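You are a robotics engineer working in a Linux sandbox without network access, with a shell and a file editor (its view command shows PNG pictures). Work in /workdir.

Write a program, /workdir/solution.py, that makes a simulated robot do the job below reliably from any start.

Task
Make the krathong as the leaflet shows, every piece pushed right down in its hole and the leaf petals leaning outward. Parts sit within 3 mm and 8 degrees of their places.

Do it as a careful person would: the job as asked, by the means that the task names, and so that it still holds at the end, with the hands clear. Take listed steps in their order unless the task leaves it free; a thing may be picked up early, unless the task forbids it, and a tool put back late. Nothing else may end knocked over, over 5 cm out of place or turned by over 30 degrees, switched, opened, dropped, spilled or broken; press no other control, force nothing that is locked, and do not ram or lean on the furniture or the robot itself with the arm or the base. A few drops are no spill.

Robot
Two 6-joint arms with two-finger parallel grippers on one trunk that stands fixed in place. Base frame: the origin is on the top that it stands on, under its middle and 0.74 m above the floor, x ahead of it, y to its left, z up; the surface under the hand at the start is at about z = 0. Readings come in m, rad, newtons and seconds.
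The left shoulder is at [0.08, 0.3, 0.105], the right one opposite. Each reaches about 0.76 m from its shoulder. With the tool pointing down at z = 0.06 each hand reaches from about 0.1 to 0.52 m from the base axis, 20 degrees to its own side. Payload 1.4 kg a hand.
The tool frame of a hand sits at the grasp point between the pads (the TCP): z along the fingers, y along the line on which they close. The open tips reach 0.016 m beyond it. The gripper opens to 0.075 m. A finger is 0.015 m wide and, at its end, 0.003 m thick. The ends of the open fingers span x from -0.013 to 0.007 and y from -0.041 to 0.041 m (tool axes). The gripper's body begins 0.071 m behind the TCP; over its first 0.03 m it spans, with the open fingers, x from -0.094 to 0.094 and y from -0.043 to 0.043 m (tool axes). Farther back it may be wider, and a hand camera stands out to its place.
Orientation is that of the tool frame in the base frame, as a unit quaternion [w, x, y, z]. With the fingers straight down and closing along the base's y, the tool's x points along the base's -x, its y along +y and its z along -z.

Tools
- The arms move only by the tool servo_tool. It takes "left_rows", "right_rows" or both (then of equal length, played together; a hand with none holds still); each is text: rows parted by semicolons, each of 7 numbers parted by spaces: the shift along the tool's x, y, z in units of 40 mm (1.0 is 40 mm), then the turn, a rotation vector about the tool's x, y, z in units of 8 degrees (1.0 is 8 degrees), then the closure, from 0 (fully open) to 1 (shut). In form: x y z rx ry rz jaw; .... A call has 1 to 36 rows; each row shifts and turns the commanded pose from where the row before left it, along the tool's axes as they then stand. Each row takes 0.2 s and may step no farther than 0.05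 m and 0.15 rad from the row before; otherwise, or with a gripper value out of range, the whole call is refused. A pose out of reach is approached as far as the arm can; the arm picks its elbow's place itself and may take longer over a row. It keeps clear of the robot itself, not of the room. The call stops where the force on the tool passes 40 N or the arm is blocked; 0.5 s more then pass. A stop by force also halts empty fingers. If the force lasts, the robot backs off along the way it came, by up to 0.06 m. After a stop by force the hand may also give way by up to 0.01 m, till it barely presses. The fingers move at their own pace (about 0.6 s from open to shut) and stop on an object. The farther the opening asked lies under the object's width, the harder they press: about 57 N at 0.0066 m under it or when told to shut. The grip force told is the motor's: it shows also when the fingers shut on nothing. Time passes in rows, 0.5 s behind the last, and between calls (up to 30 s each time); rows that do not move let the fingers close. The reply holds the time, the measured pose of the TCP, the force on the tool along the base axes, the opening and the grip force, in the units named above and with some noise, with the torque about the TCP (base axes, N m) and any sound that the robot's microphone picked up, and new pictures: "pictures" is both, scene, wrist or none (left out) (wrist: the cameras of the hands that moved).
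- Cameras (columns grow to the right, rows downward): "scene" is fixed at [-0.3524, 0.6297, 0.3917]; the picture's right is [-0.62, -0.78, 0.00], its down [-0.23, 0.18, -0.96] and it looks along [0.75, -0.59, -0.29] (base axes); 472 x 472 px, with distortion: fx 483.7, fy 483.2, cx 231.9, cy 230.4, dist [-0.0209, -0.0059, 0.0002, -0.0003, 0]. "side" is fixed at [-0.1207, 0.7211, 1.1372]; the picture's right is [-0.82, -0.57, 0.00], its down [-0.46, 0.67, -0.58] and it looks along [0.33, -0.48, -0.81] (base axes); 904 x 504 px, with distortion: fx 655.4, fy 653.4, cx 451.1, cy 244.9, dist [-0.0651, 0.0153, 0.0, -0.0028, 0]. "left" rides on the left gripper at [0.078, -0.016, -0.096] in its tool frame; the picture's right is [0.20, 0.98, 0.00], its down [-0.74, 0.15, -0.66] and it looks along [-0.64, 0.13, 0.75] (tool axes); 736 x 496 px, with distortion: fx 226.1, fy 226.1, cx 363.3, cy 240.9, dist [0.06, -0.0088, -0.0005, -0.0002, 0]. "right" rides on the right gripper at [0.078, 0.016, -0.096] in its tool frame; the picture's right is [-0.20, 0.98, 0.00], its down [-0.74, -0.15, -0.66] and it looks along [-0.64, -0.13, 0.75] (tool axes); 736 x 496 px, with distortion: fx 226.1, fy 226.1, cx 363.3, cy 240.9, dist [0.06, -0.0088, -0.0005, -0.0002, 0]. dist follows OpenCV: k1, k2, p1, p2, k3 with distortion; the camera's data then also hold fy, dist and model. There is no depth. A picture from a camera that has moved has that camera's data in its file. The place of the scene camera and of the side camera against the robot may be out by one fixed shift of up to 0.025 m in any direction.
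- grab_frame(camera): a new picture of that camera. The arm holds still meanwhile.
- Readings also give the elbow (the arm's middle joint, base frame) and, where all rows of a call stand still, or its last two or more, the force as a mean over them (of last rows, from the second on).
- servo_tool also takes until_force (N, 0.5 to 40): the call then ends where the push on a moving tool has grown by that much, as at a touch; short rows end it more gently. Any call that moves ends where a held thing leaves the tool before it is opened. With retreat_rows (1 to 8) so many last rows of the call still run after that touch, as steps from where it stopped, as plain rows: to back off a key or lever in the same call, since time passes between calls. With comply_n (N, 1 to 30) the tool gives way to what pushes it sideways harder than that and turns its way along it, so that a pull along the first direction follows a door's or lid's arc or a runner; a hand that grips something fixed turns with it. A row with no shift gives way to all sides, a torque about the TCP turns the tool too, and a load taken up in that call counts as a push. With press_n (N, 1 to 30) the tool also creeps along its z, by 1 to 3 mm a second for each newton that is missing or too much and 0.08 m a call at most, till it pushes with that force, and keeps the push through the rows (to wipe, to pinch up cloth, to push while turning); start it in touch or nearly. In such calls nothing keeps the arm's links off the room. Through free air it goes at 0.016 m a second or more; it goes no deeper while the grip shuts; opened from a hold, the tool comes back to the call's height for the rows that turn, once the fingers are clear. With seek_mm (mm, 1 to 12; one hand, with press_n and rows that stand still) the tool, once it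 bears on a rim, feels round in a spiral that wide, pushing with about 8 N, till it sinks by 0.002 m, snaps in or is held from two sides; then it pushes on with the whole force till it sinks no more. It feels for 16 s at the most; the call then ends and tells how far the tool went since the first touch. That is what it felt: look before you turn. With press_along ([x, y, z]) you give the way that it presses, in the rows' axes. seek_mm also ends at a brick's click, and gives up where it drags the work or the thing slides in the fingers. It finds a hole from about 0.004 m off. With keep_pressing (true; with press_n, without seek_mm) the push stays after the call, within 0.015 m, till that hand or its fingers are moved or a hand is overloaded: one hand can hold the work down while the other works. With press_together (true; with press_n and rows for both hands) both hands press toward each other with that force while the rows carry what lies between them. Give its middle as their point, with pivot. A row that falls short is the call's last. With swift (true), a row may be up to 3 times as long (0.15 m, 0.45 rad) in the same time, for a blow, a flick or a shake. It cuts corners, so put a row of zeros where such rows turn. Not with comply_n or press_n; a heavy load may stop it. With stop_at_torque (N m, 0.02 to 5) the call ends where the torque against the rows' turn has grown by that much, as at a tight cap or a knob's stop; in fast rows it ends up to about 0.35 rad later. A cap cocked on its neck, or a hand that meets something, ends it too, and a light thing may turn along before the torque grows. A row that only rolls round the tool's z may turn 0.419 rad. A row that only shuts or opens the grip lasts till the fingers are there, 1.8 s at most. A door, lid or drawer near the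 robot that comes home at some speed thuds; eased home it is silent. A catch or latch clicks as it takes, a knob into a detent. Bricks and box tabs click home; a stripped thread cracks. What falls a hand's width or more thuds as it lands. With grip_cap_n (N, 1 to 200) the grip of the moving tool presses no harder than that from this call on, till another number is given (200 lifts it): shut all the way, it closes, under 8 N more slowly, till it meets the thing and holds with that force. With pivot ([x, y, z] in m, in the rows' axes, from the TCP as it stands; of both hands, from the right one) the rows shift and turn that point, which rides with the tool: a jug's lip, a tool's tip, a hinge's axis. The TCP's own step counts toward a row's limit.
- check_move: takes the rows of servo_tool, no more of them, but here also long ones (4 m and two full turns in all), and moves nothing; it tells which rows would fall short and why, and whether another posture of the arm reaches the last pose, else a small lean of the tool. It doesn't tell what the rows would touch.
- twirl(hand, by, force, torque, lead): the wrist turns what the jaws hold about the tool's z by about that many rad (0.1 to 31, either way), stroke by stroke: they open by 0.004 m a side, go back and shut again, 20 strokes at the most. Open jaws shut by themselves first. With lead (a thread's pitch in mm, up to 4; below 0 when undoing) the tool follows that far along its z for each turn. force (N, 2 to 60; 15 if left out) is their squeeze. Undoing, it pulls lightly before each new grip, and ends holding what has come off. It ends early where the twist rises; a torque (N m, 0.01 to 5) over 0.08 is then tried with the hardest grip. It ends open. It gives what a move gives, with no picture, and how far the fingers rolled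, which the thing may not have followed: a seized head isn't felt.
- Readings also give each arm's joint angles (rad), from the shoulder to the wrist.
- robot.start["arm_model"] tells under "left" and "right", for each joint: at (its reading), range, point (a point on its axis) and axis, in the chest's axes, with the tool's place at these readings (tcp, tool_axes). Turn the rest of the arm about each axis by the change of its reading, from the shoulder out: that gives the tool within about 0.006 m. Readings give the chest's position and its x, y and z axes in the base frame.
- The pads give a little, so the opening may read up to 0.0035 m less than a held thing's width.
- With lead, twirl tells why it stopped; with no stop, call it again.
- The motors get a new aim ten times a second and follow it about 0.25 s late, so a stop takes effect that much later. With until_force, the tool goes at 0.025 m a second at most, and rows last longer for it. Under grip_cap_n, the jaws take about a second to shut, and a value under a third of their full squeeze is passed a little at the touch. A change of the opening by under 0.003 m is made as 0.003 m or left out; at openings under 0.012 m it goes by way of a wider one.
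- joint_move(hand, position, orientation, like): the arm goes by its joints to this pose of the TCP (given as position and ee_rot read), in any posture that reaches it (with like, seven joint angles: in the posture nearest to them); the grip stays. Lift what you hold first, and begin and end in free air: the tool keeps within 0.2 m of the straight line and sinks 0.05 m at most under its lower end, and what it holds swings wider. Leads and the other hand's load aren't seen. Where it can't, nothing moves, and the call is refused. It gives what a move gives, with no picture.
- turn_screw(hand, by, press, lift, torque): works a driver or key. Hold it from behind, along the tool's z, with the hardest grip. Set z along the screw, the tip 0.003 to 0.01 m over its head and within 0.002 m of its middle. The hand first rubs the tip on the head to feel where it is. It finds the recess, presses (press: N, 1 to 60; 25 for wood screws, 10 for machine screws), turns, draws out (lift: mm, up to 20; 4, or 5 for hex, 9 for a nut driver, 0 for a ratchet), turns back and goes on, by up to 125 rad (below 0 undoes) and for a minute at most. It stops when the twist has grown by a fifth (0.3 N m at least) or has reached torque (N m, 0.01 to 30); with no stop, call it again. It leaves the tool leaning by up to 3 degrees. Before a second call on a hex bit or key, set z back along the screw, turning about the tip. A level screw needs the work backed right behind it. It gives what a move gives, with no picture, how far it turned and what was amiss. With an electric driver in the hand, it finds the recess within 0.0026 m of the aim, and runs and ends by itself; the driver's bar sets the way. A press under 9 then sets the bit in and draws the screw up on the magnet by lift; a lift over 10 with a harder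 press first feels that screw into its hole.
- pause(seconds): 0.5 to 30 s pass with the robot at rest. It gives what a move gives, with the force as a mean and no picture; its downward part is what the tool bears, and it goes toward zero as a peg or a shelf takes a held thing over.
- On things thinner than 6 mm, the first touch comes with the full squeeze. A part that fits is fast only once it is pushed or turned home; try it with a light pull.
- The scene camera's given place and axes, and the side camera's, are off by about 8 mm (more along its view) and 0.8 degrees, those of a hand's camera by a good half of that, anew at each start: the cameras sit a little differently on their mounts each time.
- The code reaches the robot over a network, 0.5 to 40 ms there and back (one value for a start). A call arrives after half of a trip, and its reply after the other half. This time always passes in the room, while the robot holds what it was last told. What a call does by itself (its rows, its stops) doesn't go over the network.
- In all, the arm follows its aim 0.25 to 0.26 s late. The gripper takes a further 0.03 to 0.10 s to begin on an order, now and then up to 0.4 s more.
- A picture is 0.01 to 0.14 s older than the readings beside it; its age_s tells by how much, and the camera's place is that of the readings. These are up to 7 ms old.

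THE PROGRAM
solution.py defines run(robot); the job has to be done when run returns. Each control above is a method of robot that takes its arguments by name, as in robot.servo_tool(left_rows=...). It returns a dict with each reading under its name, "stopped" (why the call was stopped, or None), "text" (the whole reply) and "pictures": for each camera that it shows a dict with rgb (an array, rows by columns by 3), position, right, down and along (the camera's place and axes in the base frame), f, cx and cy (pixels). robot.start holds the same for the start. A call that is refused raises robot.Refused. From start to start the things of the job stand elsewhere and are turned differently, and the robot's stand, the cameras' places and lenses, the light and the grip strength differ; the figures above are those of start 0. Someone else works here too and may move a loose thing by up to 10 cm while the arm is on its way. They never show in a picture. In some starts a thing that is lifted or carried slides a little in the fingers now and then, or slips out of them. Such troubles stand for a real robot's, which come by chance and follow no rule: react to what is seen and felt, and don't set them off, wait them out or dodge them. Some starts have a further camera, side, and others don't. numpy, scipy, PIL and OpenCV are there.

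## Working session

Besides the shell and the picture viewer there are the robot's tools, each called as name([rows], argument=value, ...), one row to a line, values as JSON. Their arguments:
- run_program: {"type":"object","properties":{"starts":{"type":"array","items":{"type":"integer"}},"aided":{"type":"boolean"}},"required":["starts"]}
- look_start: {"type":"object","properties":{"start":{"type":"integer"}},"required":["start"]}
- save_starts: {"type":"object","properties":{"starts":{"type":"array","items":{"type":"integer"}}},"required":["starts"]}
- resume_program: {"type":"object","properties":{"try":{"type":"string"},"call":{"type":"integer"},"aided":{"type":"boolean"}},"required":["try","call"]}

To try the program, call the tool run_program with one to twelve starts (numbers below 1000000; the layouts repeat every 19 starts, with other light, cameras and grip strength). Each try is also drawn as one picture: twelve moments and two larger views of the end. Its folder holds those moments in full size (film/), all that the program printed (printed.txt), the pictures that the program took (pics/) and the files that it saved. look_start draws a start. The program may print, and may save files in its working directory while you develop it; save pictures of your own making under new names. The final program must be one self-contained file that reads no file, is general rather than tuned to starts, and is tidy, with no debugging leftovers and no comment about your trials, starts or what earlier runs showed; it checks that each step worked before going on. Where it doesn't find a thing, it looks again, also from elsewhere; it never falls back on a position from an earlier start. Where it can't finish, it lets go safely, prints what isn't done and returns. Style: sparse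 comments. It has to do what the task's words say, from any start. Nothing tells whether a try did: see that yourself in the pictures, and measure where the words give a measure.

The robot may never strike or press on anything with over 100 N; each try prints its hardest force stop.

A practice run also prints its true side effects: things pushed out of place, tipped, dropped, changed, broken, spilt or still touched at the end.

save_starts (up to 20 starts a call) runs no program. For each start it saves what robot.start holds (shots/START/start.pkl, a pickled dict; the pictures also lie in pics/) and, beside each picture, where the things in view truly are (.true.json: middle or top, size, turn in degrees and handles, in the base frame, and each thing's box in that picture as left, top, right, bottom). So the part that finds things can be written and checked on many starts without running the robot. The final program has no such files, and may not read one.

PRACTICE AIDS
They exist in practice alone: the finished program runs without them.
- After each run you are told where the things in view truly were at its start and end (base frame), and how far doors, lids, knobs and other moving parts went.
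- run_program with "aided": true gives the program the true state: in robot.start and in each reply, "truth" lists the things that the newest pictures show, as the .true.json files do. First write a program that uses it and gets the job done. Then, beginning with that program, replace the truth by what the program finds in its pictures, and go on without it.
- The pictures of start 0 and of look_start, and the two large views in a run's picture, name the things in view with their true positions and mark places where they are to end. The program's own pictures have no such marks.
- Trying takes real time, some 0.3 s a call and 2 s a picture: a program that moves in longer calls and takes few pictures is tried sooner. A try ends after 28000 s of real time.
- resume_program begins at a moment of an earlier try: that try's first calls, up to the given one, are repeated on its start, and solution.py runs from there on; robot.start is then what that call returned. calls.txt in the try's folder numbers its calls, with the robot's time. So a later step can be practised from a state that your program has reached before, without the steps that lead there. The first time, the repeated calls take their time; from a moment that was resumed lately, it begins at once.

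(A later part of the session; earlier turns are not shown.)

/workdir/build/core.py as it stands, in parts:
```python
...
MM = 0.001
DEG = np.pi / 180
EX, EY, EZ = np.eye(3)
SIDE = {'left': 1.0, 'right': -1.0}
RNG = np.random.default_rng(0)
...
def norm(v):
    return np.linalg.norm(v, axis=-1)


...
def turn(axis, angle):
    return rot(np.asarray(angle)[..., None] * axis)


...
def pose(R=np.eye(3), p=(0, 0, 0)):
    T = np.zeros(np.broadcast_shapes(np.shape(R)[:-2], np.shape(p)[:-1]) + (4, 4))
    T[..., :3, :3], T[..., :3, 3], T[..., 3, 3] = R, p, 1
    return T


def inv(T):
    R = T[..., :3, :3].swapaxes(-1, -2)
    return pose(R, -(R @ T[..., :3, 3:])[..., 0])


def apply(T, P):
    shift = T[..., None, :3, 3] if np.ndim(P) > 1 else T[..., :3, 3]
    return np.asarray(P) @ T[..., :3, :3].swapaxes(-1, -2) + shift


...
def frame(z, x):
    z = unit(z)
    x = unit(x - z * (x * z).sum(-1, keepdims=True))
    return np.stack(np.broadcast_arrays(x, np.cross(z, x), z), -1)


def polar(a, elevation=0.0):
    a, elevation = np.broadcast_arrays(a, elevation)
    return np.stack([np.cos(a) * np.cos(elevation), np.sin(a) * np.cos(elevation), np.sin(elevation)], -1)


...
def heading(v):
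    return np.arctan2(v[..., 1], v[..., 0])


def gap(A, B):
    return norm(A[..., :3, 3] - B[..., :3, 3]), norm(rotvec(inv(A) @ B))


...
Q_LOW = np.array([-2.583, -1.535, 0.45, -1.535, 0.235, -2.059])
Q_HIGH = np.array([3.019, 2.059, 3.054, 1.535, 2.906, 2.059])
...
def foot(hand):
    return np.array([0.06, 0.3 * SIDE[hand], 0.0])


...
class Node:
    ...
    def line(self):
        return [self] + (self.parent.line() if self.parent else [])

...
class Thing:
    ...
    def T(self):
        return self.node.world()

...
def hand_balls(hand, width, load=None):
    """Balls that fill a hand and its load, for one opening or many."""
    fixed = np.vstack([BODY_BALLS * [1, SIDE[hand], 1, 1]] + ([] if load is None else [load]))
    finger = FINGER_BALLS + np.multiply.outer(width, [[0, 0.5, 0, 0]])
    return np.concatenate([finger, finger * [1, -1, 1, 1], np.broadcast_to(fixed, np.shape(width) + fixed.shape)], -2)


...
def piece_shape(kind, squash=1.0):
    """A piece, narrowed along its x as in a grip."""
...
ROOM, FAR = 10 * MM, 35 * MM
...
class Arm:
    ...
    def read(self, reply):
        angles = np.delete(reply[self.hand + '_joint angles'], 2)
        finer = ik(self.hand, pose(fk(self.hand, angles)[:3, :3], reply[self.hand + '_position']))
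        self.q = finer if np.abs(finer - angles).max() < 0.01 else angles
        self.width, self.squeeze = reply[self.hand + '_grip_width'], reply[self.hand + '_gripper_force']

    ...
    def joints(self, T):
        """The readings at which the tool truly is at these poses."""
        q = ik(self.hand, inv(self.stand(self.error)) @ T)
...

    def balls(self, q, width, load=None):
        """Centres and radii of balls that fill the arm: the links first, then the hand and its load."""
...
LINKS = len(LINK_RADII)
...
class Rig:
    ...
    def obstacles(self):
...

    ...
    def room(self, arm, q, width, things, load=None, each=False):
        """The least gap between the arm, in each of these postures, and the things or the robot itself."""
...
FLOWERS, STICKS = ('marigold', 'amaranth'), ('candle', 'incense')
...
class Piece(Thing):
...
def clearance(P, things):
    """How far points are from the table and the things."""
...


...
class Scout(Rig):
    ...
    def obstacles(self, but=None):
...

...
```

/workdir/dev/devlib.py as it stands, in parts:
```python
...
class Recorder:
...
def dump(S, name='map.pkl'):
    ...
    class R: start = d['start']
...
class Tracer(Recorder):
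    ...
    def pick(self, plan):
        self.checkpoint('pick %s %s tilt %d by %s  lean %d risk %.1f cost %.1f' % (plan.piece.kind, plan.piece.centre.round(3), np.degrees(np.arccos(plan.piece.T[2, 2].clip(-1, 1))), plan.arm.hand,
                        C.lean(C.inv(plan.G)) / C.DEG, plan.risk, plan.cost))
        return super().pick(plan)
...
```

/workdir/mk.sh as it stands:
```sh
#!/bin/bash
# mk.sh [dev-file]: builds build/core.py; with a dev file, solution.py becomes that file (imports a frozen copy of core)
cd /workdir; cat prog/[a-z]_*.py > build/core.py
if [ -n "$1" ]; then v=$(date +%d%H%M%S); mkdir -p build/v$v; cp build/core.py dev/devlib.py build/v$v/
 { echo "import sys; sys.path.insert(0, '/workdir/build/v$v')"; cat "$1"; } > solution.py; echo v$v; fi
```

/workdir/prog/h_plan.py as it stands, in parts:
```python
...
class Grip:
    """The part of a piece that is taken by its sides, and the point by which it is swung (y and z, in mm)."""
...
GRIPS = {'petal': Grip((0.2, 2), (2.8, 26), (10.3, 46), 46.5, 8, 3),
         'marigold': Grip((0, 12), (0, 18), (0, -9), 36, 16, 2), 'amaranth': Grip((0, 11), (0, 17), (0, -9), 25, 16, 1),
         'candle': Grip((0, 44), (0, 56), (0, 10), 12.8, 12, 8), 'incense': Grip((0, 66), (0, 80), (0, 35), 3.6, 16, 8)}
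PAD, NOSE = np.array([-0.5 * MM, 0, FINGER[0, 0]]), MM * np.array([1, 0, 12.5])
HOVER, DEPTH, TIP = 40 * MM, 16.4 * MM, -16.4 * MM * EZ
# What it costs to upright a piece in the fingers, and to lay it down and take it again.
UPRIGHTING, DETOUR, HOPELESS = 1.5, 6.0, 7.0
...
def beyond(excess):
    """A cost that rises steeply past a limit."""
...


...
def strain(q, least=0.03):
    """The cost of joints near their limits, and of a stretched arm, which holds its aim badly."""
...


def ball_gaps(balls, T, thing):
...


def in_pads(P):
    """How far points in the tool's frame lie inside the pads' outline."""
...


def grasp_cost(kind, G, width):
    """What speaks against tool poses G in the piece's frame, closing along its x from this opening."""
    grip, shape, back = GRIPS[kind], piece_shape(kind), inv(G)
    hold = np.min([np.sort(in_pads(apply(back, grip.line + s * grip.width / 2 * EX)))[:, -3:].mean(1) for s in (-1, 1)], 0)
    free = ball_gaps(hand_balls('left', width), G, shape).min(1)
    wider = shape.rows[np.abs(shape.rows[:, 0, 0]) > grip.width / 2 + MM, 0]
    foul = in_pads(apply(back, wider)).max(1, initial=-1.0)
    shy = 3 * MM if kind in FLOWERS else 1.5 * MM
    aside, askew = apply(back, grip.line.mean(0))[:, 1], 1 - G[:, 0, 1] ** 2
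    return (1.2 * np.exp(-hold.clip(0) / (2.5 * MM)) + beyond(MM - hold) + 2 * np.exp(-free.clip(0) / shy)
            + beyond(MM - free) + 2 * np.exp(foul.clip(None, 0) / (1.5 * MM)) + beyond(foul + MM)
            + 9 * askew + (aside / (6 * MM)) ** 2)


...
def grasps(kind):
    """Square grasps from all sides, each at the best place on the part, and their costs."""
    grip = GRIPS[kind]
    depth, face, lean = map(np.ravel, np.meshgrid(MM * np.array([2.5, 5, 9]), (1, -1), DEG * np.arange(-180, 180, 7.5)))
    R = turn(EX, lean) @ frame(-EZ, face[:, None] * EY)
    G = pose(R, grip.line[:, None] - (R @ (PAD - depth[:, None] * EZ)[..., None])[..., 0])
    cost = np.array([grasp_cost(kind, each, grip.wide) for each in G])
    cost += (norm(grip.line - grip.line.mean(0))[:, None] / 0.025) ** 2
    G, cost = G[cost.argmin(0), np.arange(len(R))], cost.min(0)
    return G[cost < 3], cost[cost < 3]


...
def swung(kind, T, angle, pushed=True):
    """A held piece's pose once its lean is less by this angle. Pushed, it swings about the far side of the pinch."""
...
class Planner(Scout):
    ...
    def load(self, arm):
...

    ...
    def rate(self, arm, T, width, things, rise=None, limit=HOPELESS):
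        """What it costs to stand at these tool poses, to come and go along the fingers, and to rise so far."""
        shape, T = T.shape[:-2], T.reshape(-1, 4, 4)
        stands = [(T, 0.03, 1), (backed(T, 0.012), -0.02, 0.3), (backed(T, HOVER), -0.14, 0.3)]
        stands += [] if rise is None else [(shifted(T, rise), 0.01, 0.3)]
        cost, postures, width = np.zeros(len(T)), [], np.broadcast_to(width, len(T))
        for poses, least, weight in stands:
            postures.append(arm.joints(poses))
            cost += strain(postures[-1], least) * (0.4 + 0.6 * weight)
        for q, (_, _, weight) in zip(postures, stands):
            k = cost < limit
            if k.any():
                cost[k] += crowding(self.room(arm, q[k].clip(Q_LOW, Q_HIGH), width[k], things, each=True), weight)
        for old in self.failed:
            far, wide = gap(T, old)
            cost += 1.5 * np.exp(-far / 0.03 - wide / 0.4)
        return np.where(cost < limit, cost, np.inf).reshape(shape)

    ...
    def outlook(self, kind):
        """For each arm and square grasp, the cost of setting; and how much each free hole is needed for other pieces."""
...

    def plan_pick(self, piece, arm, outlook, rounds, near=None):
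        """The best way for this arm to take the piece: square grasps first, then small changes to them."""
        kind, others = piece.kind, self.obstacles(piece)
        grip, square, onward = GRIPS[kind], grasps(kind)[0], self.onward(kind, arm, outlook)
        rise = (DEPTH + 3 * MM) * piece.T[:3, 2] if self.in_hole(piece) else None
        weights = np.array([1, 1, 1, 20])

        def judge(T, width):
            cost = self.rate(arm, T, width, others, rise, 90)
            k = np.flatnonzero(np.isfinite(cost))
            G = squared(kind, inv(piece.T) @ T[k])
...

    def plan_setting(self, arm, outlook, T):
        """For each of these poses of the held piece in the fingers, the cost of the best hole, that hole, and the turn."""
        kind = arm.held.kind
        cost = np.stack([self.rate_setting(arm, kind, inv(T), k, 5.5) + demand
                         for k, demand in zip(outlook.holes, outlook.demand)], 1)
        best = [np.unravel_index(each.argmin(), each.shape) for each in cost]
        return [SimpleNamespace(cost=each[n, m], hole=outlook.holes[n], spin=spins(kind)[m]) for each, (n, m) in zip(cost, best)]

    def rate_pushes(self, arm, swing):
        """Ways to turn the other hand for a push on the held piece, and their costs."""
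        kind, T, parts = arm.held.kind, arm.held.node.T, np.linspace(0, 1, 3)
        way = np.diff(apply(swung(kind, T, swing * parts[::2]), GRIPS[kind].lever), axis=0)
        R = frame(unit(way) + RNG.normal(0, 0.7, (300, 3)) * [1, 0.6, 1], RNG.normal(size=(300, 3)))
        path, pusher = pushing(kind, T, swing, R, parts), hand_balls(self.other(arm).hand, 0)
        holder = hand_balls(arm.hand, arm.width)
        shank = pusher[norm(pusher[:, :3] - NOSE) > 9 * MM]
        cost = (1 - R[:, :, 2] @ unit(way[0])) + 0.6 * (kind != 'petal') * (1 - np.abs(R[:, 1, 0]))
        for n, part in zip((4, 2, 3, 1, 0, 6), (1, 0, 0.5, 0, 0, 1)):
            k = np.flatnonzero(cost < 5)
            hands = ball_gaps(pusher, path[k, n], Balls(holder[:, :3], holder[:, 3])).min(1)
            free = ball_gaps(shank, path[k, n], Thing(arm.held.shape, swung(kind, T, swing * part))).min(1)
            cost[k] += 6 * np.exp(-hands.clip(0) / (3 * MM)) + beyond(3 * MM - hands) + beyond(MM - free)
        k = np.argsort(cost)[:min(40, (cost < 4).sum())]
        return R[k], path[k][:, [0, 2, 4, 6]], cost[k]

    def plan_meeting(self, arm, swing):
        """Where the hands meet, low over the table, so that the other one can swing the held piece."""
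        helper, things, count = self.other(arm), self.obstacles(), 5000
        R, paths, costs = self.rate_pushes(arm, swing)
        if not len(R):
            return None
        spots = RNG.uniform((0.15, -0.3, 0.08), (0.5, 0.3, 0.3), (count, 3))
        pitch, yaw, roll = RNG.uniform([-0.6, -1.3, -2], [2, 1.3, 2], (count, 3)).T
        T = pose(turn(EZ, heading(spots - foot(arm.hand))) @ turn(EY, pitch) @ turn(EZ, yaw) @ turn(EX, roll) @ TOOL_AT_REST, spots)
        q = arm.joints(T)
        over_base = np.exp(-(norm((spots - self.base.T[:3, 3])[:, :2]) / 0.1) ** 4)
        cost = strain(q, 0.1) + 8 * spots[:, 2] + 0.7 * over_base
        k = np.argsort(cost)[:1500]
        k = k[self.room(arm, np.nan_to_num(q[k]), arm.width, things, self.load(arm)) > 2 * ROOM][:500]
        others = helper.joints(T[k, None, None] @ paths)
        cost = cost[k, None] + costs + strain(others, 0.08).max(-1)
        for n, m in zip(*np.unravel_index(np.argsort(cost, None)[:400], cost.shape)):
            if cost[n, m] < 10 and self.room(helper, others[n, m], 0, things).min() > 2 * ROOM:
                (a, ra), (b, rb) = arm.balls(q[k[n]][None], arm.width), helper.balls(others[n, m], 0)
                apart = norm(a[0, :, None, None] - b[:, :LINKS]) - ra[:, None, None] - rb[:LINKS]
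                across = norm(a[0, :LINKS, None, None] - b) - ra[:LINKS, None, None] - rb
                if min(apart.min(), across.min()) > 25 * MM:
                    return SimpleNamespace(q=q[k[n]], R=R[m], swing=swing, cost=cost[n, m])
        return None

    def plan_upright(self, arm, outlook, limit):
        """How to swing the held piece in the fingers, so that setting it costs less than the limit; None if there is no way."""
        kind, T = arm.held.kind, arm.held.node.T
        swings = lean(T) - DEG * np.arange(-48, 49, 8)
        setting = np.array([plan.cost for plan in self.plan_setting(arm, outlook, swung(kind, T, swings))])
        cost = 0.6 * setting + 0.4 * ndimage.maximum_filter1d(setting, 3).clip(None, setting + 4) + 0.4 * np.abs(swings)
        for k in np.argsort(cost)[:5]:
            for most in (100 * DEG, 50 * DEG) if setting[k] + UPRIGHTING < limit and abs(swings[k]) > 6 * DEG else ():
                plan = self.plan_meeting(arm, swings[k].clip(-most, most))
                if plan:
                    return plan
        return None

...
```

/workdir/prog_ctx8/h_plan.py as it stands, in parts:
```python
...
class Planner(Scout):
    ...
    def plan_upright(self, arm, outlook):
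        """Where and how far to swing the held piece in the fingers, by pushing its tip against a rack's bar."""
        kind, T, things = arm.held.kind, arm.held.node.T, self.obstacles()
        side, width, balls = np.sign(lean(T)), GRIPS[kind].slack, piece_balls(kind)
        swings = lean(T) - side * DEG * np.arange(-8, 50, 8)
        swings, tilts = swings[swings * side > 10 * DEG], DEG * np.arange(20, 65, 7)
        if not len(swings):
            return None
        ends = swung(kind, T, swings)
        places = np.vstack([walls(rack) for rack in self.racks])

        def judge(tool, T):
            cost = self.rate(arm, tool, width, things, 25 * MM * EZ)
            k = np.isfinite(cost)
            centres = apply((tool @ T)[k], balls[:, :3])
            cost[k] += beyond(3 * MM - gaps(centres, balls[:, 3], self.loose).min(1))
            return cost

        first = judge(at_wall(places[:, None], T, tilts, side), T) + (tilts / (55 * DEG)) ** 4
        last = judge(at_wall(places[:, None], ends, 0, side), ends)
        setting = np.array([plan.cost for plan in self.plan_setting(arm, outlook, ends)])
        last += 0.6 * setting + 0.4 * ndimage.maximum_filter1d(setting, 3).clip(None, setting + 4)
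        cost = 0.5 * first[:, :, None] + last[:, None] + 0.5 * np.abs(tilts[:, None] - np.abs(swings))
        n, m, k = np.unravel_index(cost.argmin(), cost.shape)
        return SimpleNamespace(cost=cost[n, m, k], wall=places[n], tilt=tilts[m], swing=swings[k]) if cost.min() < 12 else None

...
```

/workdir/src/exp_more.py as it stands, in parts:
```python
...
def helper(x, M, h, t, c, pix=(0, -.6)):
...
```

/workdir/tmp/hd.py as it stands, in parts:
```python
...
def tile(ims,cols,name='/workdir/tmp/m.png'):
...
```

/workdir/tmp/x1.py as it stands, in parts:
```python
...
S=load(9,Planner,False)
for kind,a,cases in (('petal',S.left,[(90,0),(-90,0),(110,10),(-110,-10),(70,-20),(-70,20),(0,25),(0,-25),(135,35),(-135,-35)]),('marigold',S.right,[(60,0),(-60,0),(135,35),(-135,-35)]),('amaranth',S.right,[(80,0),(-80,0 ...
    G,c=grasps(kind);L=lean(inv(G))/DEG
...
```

```bash
cd /workdir; python3 - <<'E'
p='prog/h_plan.py';s=open(p).read()
def sub(a,b):
    global s
    assert s.count(a)==1,(s.count(a),a)
    s=s.replace(a,b)
sub("'marigold': Grip((0, 12), (0, 18), (0, -9), 36, 16, 2), 'amaranth': Grip((0, 11), (0, 17), (0, -9), 25, 16, 1),",
    "'marigold': Grip((0, 11), (0, 20), (0, -10), 36, 16, 2), 'amaranth': Grip((0, 10), (0, 19), (0, -10), 25, 16, 1),")
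sub(s[s.index("        k = np.argsort(cost)[:1500]"):s.index("    def plan_upright(")],'''        k = np.argsort(cost)[:1500]
        k = k[self.room(arm, np.nan_to_num(q[k]), arm.width, things, self.load(arm)) > 2 * ROOM][:600]
        others = helper.joints(T[k, None, None] @ paths)
        cost = cost[k, None] + costs + strain(others, 0.08).max(-1)
        n, m = np.arange(len(k)), (cost + RNG.random(cost.shape)).argmin(1)
        q, others, cost = q[k], others[n, m].clip(Q_LOW, Q_HIGH), cost[n, m]
        for n in np.argsort(cost)[:(cost < 10).sum()]:
            (a, ra), (b, rb) = arm.balls(q[n][None], arm.width), helper.balls(others[n], 0)
            apart = np.min([cdist(a[0], each) for each in b], 0) - ra[:, None] - rb
            if min(apart[:LINKS].min(), apart[:, :LINKS].min()) > 25 * MM and self.room(helper, others[n], 0, things).min() > 2 * ROOM:
                return SimpleNamespace(q=q[n], R=R[m[n]], swing=swing, cost=cost[n])
        return None

''')
sub("""        setting = np.array([plan.cost for plan in self.plan_setting(arm, outlook, swung(kind, T, swings))])
""","""        ends = swung(kind, T, swings)
        setting = np.array([plan.cost for plan in self.plan_setting(arm, outlook, ends)]) + 2 * frailty(kind, ends)
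""")
sub(s[s.index("def grasp_cost("):s.index("    free = ball_gaps(hand_balls('left', width), G")],'''def frailty(kind, T):
    """The cost of a shallow hold on a piece at these poses in the tool's frame."""
    grip = GRIPS[kind]
    hold = np.min([np.sort(in_pads(apply(T, grip.line + s * grip.width / 2 * EX)))[:, -3:].mean(1) for s in (-1, 1)], 0)
    return 1.2 * np.exp(-hold.clip(0) / (2.5 * MM)) + beyond(MM - hold)


def grasp_cost(kind, G, width):
    """What speaks against tool poses G in the piece's frame, closing along its x from this opening."""
    grip, shape, back = GRIPS[kind], piece_shape(kind), inv(G)
''')
sub("""    return (1.2 * np.exp(-hold.clip(0) / (2.5 * MM)) + beyond(MM - hold) + 2 * np.exp(-free.clip(0) / shy)
            + beyond(MM - free) + 2 * np.exp(foul.clip(None, 0) / (1.5 * MM)) + beyond(foul + MM)
            + 9 * askew + (aside / (6 * MM)) ** 2)""","""    return (frailty(kind, back) + 2 * np.exp(-free.clip(0) / shy) + beyond(MM - free)
            + 2 * np.exp(foul.clip(None, 0) / (1.5 * MM)) + beyond(foul + MM) + 9 * askew + (aside / (6 * MM)) ** 2)""")
sub("RNG.normal(0, 0.7, (300, 3)) * [1, 0.6, 1], RNG.normal(size=(300, 3)))","RNG.normal(0, 0.7, (600, 3)), RNG.normal(size=(600, 3)))")
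open(p,'w').write(s)
E
./mk.sh; sed -i 's/(90,0),(-90,0),(110,10),(-110,-10),(70,-20),(-70,20),(0,25),(0,-25),(135,35),(-135,-35)/(90,0),(-90,-16),(110,10),(-110,-16),(70,-20),(-70,0),(0,25),(0,-25),(135,35),(-135,-35)/; s/(135,35),(-135,-35)\]),(.amaranth/(135,85),(-135,-85),(-90,0)]),("amaranth/; s/"amaranth.,/"amaranth",/' tmp/x1.py; OMP_NUM_THREADS=1 python3 tmp/x1.py 2>&1 | sed 's/array//g; s/[(),]//g;s/  */ /g'
```

```text
pet 89 0 1 n 40 [0.] 0.6 0.6 '1.8' [0.25 0.16 0.18] [ 0.2 -0.9 -0.4] 'pz' [-0.5 0.3 -0.8] 'px' [-0.7 -0.7 0.2] hold 10.6 tipz 3.8
pet 89 0 -1 n 40 [0.2] 0.2 0.4 '1.4' [0.49 0.11 0.14] [ 0.5 -0.8 -0.4] 'pz' [-1. -0.2 -0.1] 'px' [ 0.1 0.4 -0.9] hold 9.4 tipz 7.9
pet -89 -16 1 n 23 [0.4] 0.1 0.3 '2.3' [0.34 0.11 0.18] [ 0.6 -0.8 -0.3] 'pz' [ 0.9 0. -0.5] 'px' [-0.5 -0.3 -0.8] hold 4.9 tipz 9.1
pet -89 -16 -1 n 40 [0.1] 0.3 0.6 '1.7' [0.38 0.04 0.13] [-0.1 -0.9 -0.4] 'pz' [ 0.6 0.3 -0.7] 'px' [ 0.6 -0.8 0.1] hold 8.8 tipz 5.5
pet 112 10 1 n 40 [0.] 0.4 0.5 '1.7' [ 0.22 -0. 0.17] [-0.1 -1. -0. ] 'pz' [-0.3 0.3 -0.9] 'px' [-0.3 0.9 0.3] hold 10.3 tipz -0.3
pet 112 10 -1 n 40 [0.1] 0.2 0.4 '1.9' [ 0.35 -0.21 0.13] [-0. -1. -0.] 'pz' [-0.8 0.4 -0.5] 'px' [ 0.5 -0.1 -0.9] hold 12.9 tipz 4.5
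pet -112 -16 1 n 11 [0.6] 0.3 0.3 '3.2' [0.4 0.18 0.21] [ 0.5 -0.9 -0.1] 'pz' [ 0.7 -0. -0.7] 'px' [-0.7 0. -0.7] hold 3.6 tipz 6.0
pet -112 -16 -1 n 40 [0.1] 0.3 0.4 '2.4' [ 0.27 -0.11 0.13] [ 0.2 -1. 0.1] 'pz' [ 0.5 0.3 -0.8] 'px' [-0.6 -0.5 -0.6] hold 9.0 tipz 1.5
pet 67 -20 1 n 40 [0.1] 0.2 0.4 '1.9' [0.45 0.05 0.21] [ 0.4 -0.9 -0. ] 'pz' [-0.9 -0.2 -0.5] 'px' [ 0.4 0.3 -0.9] hold 9.2 tipz 5.8
pet 67 -20 -1 n 11 [0.7] 0.1 0.3 '2.0' [0.36 0.17 0.16] [ 0.4 -0.9 -0.3] 'pz' [-0.7 0. -0.7] 'px' [-0.7 -0.2 0.7] hold 4.9 tipz 9.6
pet -67 0 1 n 6 [1.1] 0.3 0.3 '2.3' [ 0.22 -0.01 0.16] [-0. -1. -0.1] 'pz' [ 0.4 0. -0.9] 'px' [ 0.9 -0.2 0.4] hold 5.1 tipz 11.0
pet -67 0 -1 n 40 [0.1] 0.2 0.4 '1.6' [0.2 0.03 0.11] [-0. -1. -0.2] 'pz' [ 0.5 0.2 -0.8] 'px' [ 0.7 -0.5 0.4] hold 6.0 tipz 7.6
pet 0 25 1 n 0 [] 0.1 0.1 None hold 4.9 tipz 11.4
pet 0 25 -1 n 8 [1.8] 0.1 0.3 '2.5' [ 0.15 -0.01 0.13] [-0.3 -0.9 -0.1] 'pz' [ 0.6 0.1 -0.8] 'px' [ 0.8 -0.3 0.5] hold 5.8 tipz 10.7
pet 0 -25 1 n 40 [0.1] 0.2 0.6 '1.7' [0.3 0.08 0.17] [ 0.3 -0.9 -0.3] 'pz' [-0.8 0.2 -0.6] 'px' [-0.6 0.1 0.8] hold 9.8 tipz 10.7
pet 0 -25 -1 n 7 [2.3] 0.1 0.3 '3.5' [0.25 0.14 0.14] [ 0.1 -0.7 -0.7] 'pz' [-0.9 0.3 -0.3] 'px' [-0.4 -0.8 0.5] hold 6.9 tipz 11.4
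pet 135 35 1 n 40 [0.] 0.4 0.6 '2.1' [0.22 0. 0.21] [-0.2 -1. -0. ] 'pz' [ 0.2 -0.2 -1. ] 'px' [-0.1 -1. 0.2] hold 8.9 tipz -0.5
pet 135 35 -1 n 40 [0.] 0.5 0.7 '5.0' [ 0.22 -0.04 0.16] [-0.3 -0.9 -0.1] 'pz' [-0.2 0.2 -1. ] 'px' [-0.7 0.6 0.3] hold 10.5 tipz 2.7
pet -135 -35 1 n 40 [0.2] 0.2 0.4 '2.6' [0.24 0.16 0.16] [ 0.4 -0.9 -0.2] 'pz' [ 0.8 -0.1 -0.6] 'px' [-0.6 -0.4 -0.7] hold 9.6 tipz 4.4
pet -135 -35 -1 n 40 [0.] 0.3 0.5 '2.8' [ 0.35 -0.19 0.14] [-0.3 -1. 0.1] 'pz' [-0.2 0.3 -0.9] 'px' [ 0.8 -0.4 -0.4] hold 12.3 tipz -0.5
mar 59 0 1 n 40 [0.2] 0.4 0.5 '1.2' [ 0.22 -0.12 0.11] [ 0.2 0.8 -0.5] 'pz' [ 1. -0.2 -0.1] 'px' [ 0.2 0.9 -0.3] hold 2.0 tipz 15.1
mar -59 0 1 n 40 [0.1] 0.4 0.6 '1.2' [ 0.29 -0.28 0.11] [ 0.7 0.3 -0.6] 'pz' [-0.9 -0.3 0.2] 'px' [ 0.2 -0.9 -0.4] hold 2.7 tipz 15.1
mar 135 85 1 n 0 [] 0.3 0.1 None hold 0.4 tipz 18.5
mar -135 -85 1 n 0 [] 0.1 0.1 None hold -0.6 tipz 17.6
mar -89 0 1 n 40 [0.4] 0.3 0.5 '1.6' [0.27 0.05 0.11] [-0.4 0.7 -0.6] 'pz' [-1. -0. -0.1] 'px' [-0. 1. -0.] hold -0.5 tipz 18.0
ama 82 0 1 n 34 [1.2] 0.2 0.3 '2.2' [0.22 0.1 0.1 ] [-0. 1. -0.2] 'pz' [ 0.7 -0.6 -0.2] 'px' [ 0.5 0.7 -0.5] hold 1.3 tipz 16.2
ama -82 0 1 n 40 [0.3] 0.4 0.5 '1.6' [ 0.35 -0.26 0.12] [ 0.7 0.7 -0.4] 'pz' [-1. -0.3 0. ] 'px' [ 0.3 -0.9 -0.3] hold 1.4 tipz 16.4
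inc 89 0 1 n 39 [0.9] 0.2 0.4 '2.1' [0.34 0.1 0.15] [-0. 0.8 -0.6] 'pz' [ 0.8 0.6 -0.1] 'px' [-0.6 0.8 -0.3] hold 2.0 tipz 75.5
inc -89 0 1 n 40 [0.3] 0.3 0.5 '1.8' [0.48 0.13 0.12] [ 0.4 0.8 -0.4] 'pz' [-0.5 -0.7 0.5] 'px' [ 0.8 -0.5 0.3] hold 2.4 tipz 75.5
```

```bash
cd /workdir; python3 - <<'E'
p='prog/h_plan.py';s=open(p).read()
def sub(a,b):
    global s
    assert s.count(a)==1,(s.count(a),a)
    s=s.replace(a,b)
sub("'marigold': Grip((0, 11), (0, 20), (0, -10), 36, 16, 2), 'amaranth': Grip((0, 10), (0, 19), (0, -10), 25, 16, 1),",
    "'marigold': Grip((0, 10), (0, 22), (0, -10), 36, 16, 2), 'amaranth': Grip((0, 9), (0, 20), (0, -10), 25, 16, 1),")
sub("""    aside, askew = apply(back, grip.line.mean(0))[:, 1], 1 - G[:, 0, 1] ** 2
""","""    middle, askew = apply(back, grip.line.mean(0)), 1 - G[:, 0, 1] ** 2
    # A flower that is to be swung comes part way out of the fingers.
    short = (kind in FLOWERS) * (1 - G[:, 2, 2] ** 2) * (middle[:, 2] - 3 * MM).clip(0) / (12 * MM)
""")
sub("+ 9 * askew + (aside / (6 * MM)) ** 2)","+ 9 * askew\n            + (middle[:, 1] / (6 * MM)) ** 2 + short)")
sub("MM * np.array([2.5, 5, 9])","MM * np.array([2.5, 5, 9, 12])")
open(p,'w').write(s)
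E
./mk.sh; cat > tmp/x2.py <<'E'
from hd import *
import warnings;warnings.simplefilter('ignore')
out=[];hard={}
for n in map(int,sys.argv[2:]):
    S=load(n,Planner,False);O=S.outlook('petal')
    for p in [p for p in S.loose if p.kind=='petal' and p.T[2,2]<.8]:
        keep=S.loose;S.loose=[p]
        r=min(S.plan_pick(p,a,O,0).risk for a in S.arms)
        if r>3: r=min(S.plan_pick(p,a,O,12).risk for a in S.arms)
        S.loose=keep
        if r>4: hard.setdefault(n,[]).append((S.loose.index(p),round(float(r),1)))
    print(n,hard.get(n),flush=True)
pickle.dump(hard,open('tmp/hard%s.pkl'%sys.argv[1],'wb'))
E
export OMP_NUM_THREADS=1 OPENBLAS_NUM_THREADS=1; (timeout 560 python3 tmp/x2.py a 0 1 2 3 4 5 6 7 8 > tmp/xa.txt 2>&1 &  timeout 560 python3 tmp/x2.py b 9 10 11 12 13 14 15 16 17 18 > tmp/xb.txt 2>&1; wait); cat tmp/xa.txt tmp/xb.txt
```

```text
0 [(12, 4.9)]
1 [(11, 6.5), (14, 4.9)]
2 None
3 None
4 None
5 None
6 None
7 [(11, 6.2), (13, 8.2)]
8 None
9 None
10 None
11 [(10, 15.2)]
12 None
13 [(9, 23.7), (10, 8.4)]
14 None
15 None
16 None
17 [(12, 9.0)]
18 [(10, 7.8), (11, inf)]
```

```bash
cd /workdir; cat > tmp/x3.py <<'E'
from hd import *
hard={**pickle.load(open('tmp/harda.pkl','rb')),**pickle.load(open('tmp/hardb.pkl','rb'))}
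ims=[]
for n,L in sorted(hard.items()):
    S=load(n,Planner,False)
    for i,r in L:
        p=S.loose[i];c=p.centre;st=.0008;N=300
        im=np.full((N,N,3),60,np.uint8);px=lambda P:np.int32(np.c_[N/2-(P[:,1]-c[1])/st,N/2-(P[:,0]-c[0])/st])
        for t in S.obstacles():
            if t in S.backdrop: continue
            for k,so in enumerate(t.shape.solids):
                P=apply(t.T,so.points);col=(0,255,0) if t is p else (0,150,0) if isinstance(t,Piece) else (200,200,200) if k else (120,120,160)
                cv2.polylines(im,[cv2.convexHull(px(P))],True,col,1)
        cv2.circle(im,tuple(map(int,px(foot('left')[None])[0])),int(.05/st),(0,0,255))
        e=apply(p.T,MM*np.array([[23,0,13],[-23,0,13],[0,0,-16],[0,19,67]]))
        for P in e: cv2.putText(im,'%d'%(P[2]*1e3),tuple(map(int,px(P[None])[0])),0,.4,(0,255,255))
        cv2.putText(im,'s%d r%.1f %s'%(n,r,c[:2].round(2)),(2,14),0,.45,(255,255,255));ims.append(im)
tile(ims,4)
E
OMP_NUM_THREADS=1 python3 tmp/x3.py
```

```text
(no output)
```

View /workdir/tmp/m.png

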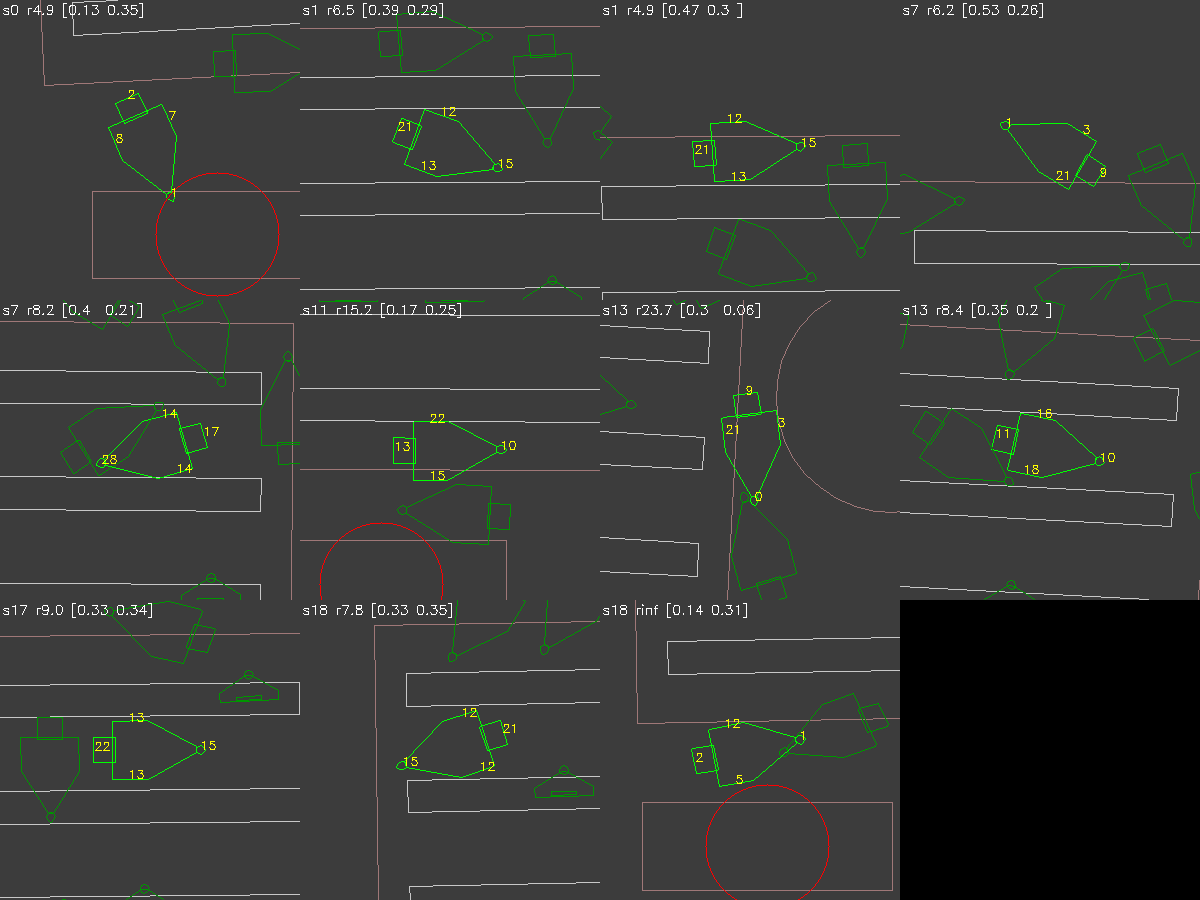

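```bash
cd /workdir
python3 - <<'E'
p='prog/h_plan.py';s=open(p).read()
def sub(a,b):
    global s
    assert s.count(a)==1,(s.count(a),a)
    s=s.replace(a,b)
sub("# What it costs to upright","""# Where two fingers stand astride an end of a lying piece to shove it: y and z of the place, and their opening.
FORKS = {'petal': MM * np.array([[0, -5, 28], [10, 48, 26]]), 'marigold': MM * np.array([[0, 0, 18]]),
         'amaranth': MM * np.array([[0, -1, 14]])}
# What it costs to upright""")
sub("    def plan_setting(",'''    def plan_shove(self, piece, outlook):
        """A straight shove that takes a lying piece to where the fingers have room; None if there is no such."""
        kind, things, count = piece.kind, self.obstacles(piece), 6000
        if kind not in FORKS or abs(piece.T[2, 2]) > 0.7:
            return None
        forks = FORKS[kind][RNG.integers(len(FORKS[kind]), size=count)]
        bend, length = RNG.normal(0, 15 * DEG, count), RNG.uniform(0.02, 0.2, count)
        ways = polar(heading(piece.T[:, 2]) + np.pi * (forks[:, 1] > 0.03) + bend)
        across = np.cross(EZ, ways)
        contact = apply(piece.T, np.c_[np.zeros(count), forks[:, :2]])
        starts = contact + RNG.uniform(-3 * MM, 3 * MM, (count, 1)) * across
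        parts = np.linspace(0, 1, 7)
        spots = starts[:, None] + np.outer(length, parts)[..., None] * ways[:, None]
        places = (pose(turn(EZ, bend), spots.swapaxes(0, 1)) @ pose(p=-contact) @ piece.T).swapaxes(0, 1)
        # The piece must not run into anything, and ends within reach with room beside it.
        rims, beside = (np.vstack([GRIPS[kind].line[::5] + s * (GRIPS[kind].width / 2 + more) * EX for s in (-1, 1)])
                        for more in (0, 8 * MM))
        rims = np.vstack([rims, TIP, piece.shape.solids[-1].centre])
        sunk = (clearance(apply(piece.T, rims), things).clip(None, 0) - clearance(apply(places[:, 1:], rims), things)).max((1, 2))
        free = clearance(apply(places[:, -1], beside) + 8 * MM * EZ, things).min(1)
        far = np.min([norm(apply(places[:, -1], piece.shape.hull.centre) - foot(hand)) for hand in SIDE], 0)
        cost = (beyond(sunk - 2 * MM) / 3 + 3 * np.exp(-free.clip(0) / (4 * MM)) + 8 * length + (bend / (25 * DEG)) ** 2
                + 60 * (np.abs(far - 0.3) - 0.16).clip(0))
        k = np.repeat(np.argsort(cost)[:150], 30)
        pitch, roll, sink = RNG.normal(0, 30 * DEG, len(k)), RNG.normal(0, 9 * DEG, len(k)), RNG.uniform(0, 7 * MM, len(k))
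        R = turn(across[k], pitch) @ turn(ways[k], roll) @ frame(-EZ, RNG.choice([-1, 1], (len(k), 1)) * ways[k])
        tips = np.concatenate([spots[k, :1] - 8 * MM * ways[k, None], spots[k, 2::2]], 1) - sink[:, None, None] * EZ
        paths = pose(R[:, None], tips - (R @ PAD)[:, None])
        cost = cost[k] + 2 * np.exp(-sink / (2 * MM)) + (roll / (15 * DEG)) ** 2 + (pitch / (60 * DEG)) ** 2
        options = []
        for arm in self.arms:
            total = cost + strain(arm.joints(paths)).max(1)
            n = np.argsort(total)[:min(500, (total < 12).sum())]
            if len(n):
                total = cost[n] + self.rate(arm, paths[n], forks[k[n], 2:], things, limit=12).max(1)
                total += beyond(MM - ball_gaps(hand_balls(arm.hand, forks[k[n], 2]), paths[n, 0], piece).min(1))
                options += [SimpleNamespace(piece=piece, arm=arm, path=paths[m], width=forks[k[m], 2], end=places[k[m], -1], cost=each)
                            for m, each in zip(n, total) if each < 12]
        options = sorted(options, key=lambda plan: plan.cost)[:8]
        for plan in options:
            moved = Piece(kind, plan.end)
            plan.cost += min(self.plan_pick(moved, arm, outlook, 0, but=piece).risk for arm in self.arms)
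        return min((plan for plan in options if plan.cost < 20), key=lambda plan: plan.cost, default=None)

    def plan_setting(''')
sub("def plan_pick(self, piece, arm, outlook, rounds, near=None):","def plan_pick(self, piece, arm, outlook, rounds, near=None, but=None):")
sub("kind, others = piece.kind, self.obstacles(piece)","kind, others = piece.kind, self.obstacles(but or piece)")
sub("np.broadcast_to(width, len(T))","np.broadcast_to(width, shape).ravel()")
open(p,'w').write(s)
E
./mk.sh; cat > tmp/x4.py <<'E'
from hd import *
import warnings;warnings.simplefilter('ignore')
hard={**pickle.load(open('tmp/harda.pkl','rb')),**pickle.load(open('tmp/hardb.pkl','rb'))}
ims=[]
for n,L in sorted(hard.items()):
    S=load(n,Planner,False);O=S.outlook('petal');P_=[(S.loose[i],r) for i,r in L];S.loose=[p for p,r in P_]
    for p,r in P_:
        t0=time.time();b=S.plan_shove(p,O)
        c=p.centre;st=.0012;N=300
        im=np.full((N,N,3),60,np.uint8);px=lambda P:np.int32(np.c_[N/2-(P[:,1]-c[1])/st,N/2-(P[:,0]-c[0])/st])
        e=Piece('petal',b.end) if b else None
        for t in S.obstacles()+[e]*bool(b):
            if t in S.backdrop: continue
            for k,so in enumerate(t.shape.solids):
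                P=apply(t.T,so.points);col=(0,255,0) if t is p else (0,255,255) if t is e else (0,150,0) if isinstance(t,Piece) else (200,200,200) if k else (120,120,160)
                cv2.polylines(im,[cv2.convexHull(px(P))],True,col,1)
        cv2.circle(im,tuple(map(int,px(foot('left')[None])[0])),int(.05/st),(0,0,255))
        if b:
            for s in (-1,1): cv2.polylines(im,[px(apply(b.path,PAD+s*(b.width/2+.0015)*EY))],False,(255,0,255),2)
            print(n,r,'%.1fs'%(time.time()-t0),b.arm.hand,'cost %.1f'%b.cost,'tips z',(apply(b.path[0],PAD+np.outer([-.5,.5],EY)*b.width)[:,2]*1e3).round(1),'z',b.path[0][:3,2].round(2),'len %.0f'%(1e3*gap(b.path[0],b.path[-1])[0]),'rate',S.rate(b.arm,b.path,b.width,S.obstacles(p),limit=12).round(1),'pick %.1f'%min(S.plan_pick(e,a,O,3,but=p).risk for a in S.arms))
        else: print(n,r,'NONE')
        cv2.putText(im,'s%d r%.1f %s'%(n,r,c[:2].round(2)),(2,14),0,.45,(255,255,255));ims.append(im)
tile(ims,4)
E
OMP_NUM_THREADS=1 timeout 550 python3 tmp/x4.py
```

```text
0 4.9 NONE
1 6.5 1.6s left cost 4.4 tips z [13.8 14.7] z [ 0.01 -0.26 -0.97] len 171 rate [1.3 0.4 0.4 0.6] pick 0.9
1 4.9 1.4s left cost 2.2 tips z [14.3 14.2] z [-0.02  0.11 -0.99] len 59 rate [0.4 0.3 0.3 0.3] pick 0.8
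7 6.2 0.9s left cost 14.7 tips z [6.5 2.8] z [ 0.26  0.02 -0.97] len 29 rate [0.6 0.5 0.5 0.6] pick 2.9
7 8.2 1.7s left cost 3.3 tips z [17.4 17.3] z [ 0.01 -0.17 -0.99] len 136 rate [1.3 0.6 0.3 0.2] pick 0.3
11 15.2 1.8s left cost 6.7 tips z [10.9 12.8] z [-0.06  0.05 -1.  ] len 77 rate [2.5 4.8 4.9 3.3] pick 0.4
13 23.7 2.2s left cost 14.3 tips z [8.5 7.5] z [ 0.03 -0.03 -1.  ] len 61 rate [3.3 3.3 2.9 2.6] pick 2.4
13 8.4 1.4s left cost 2.8 tips z [11.6 11.2] z [-0.03 -0.2  -0.98] len 178 rate [0.5 0.5 0.5 0.5] pick 0.3
17 9.0 1.5s left cost 2.7 tips z [13.7 14.2] z [ 0.02 -0.01 -1.  ] len 174 rate [0.4 0.4 0.4 0.2] pick 0.6
18 7.8 1.3s left cost 2.2 tips z [12.1 13. ] z [ 0.03  0.03 -1.  ] len 99 rate [0.6 0.4 0.5 0.4] pick 0.4
18 inf NONE
```

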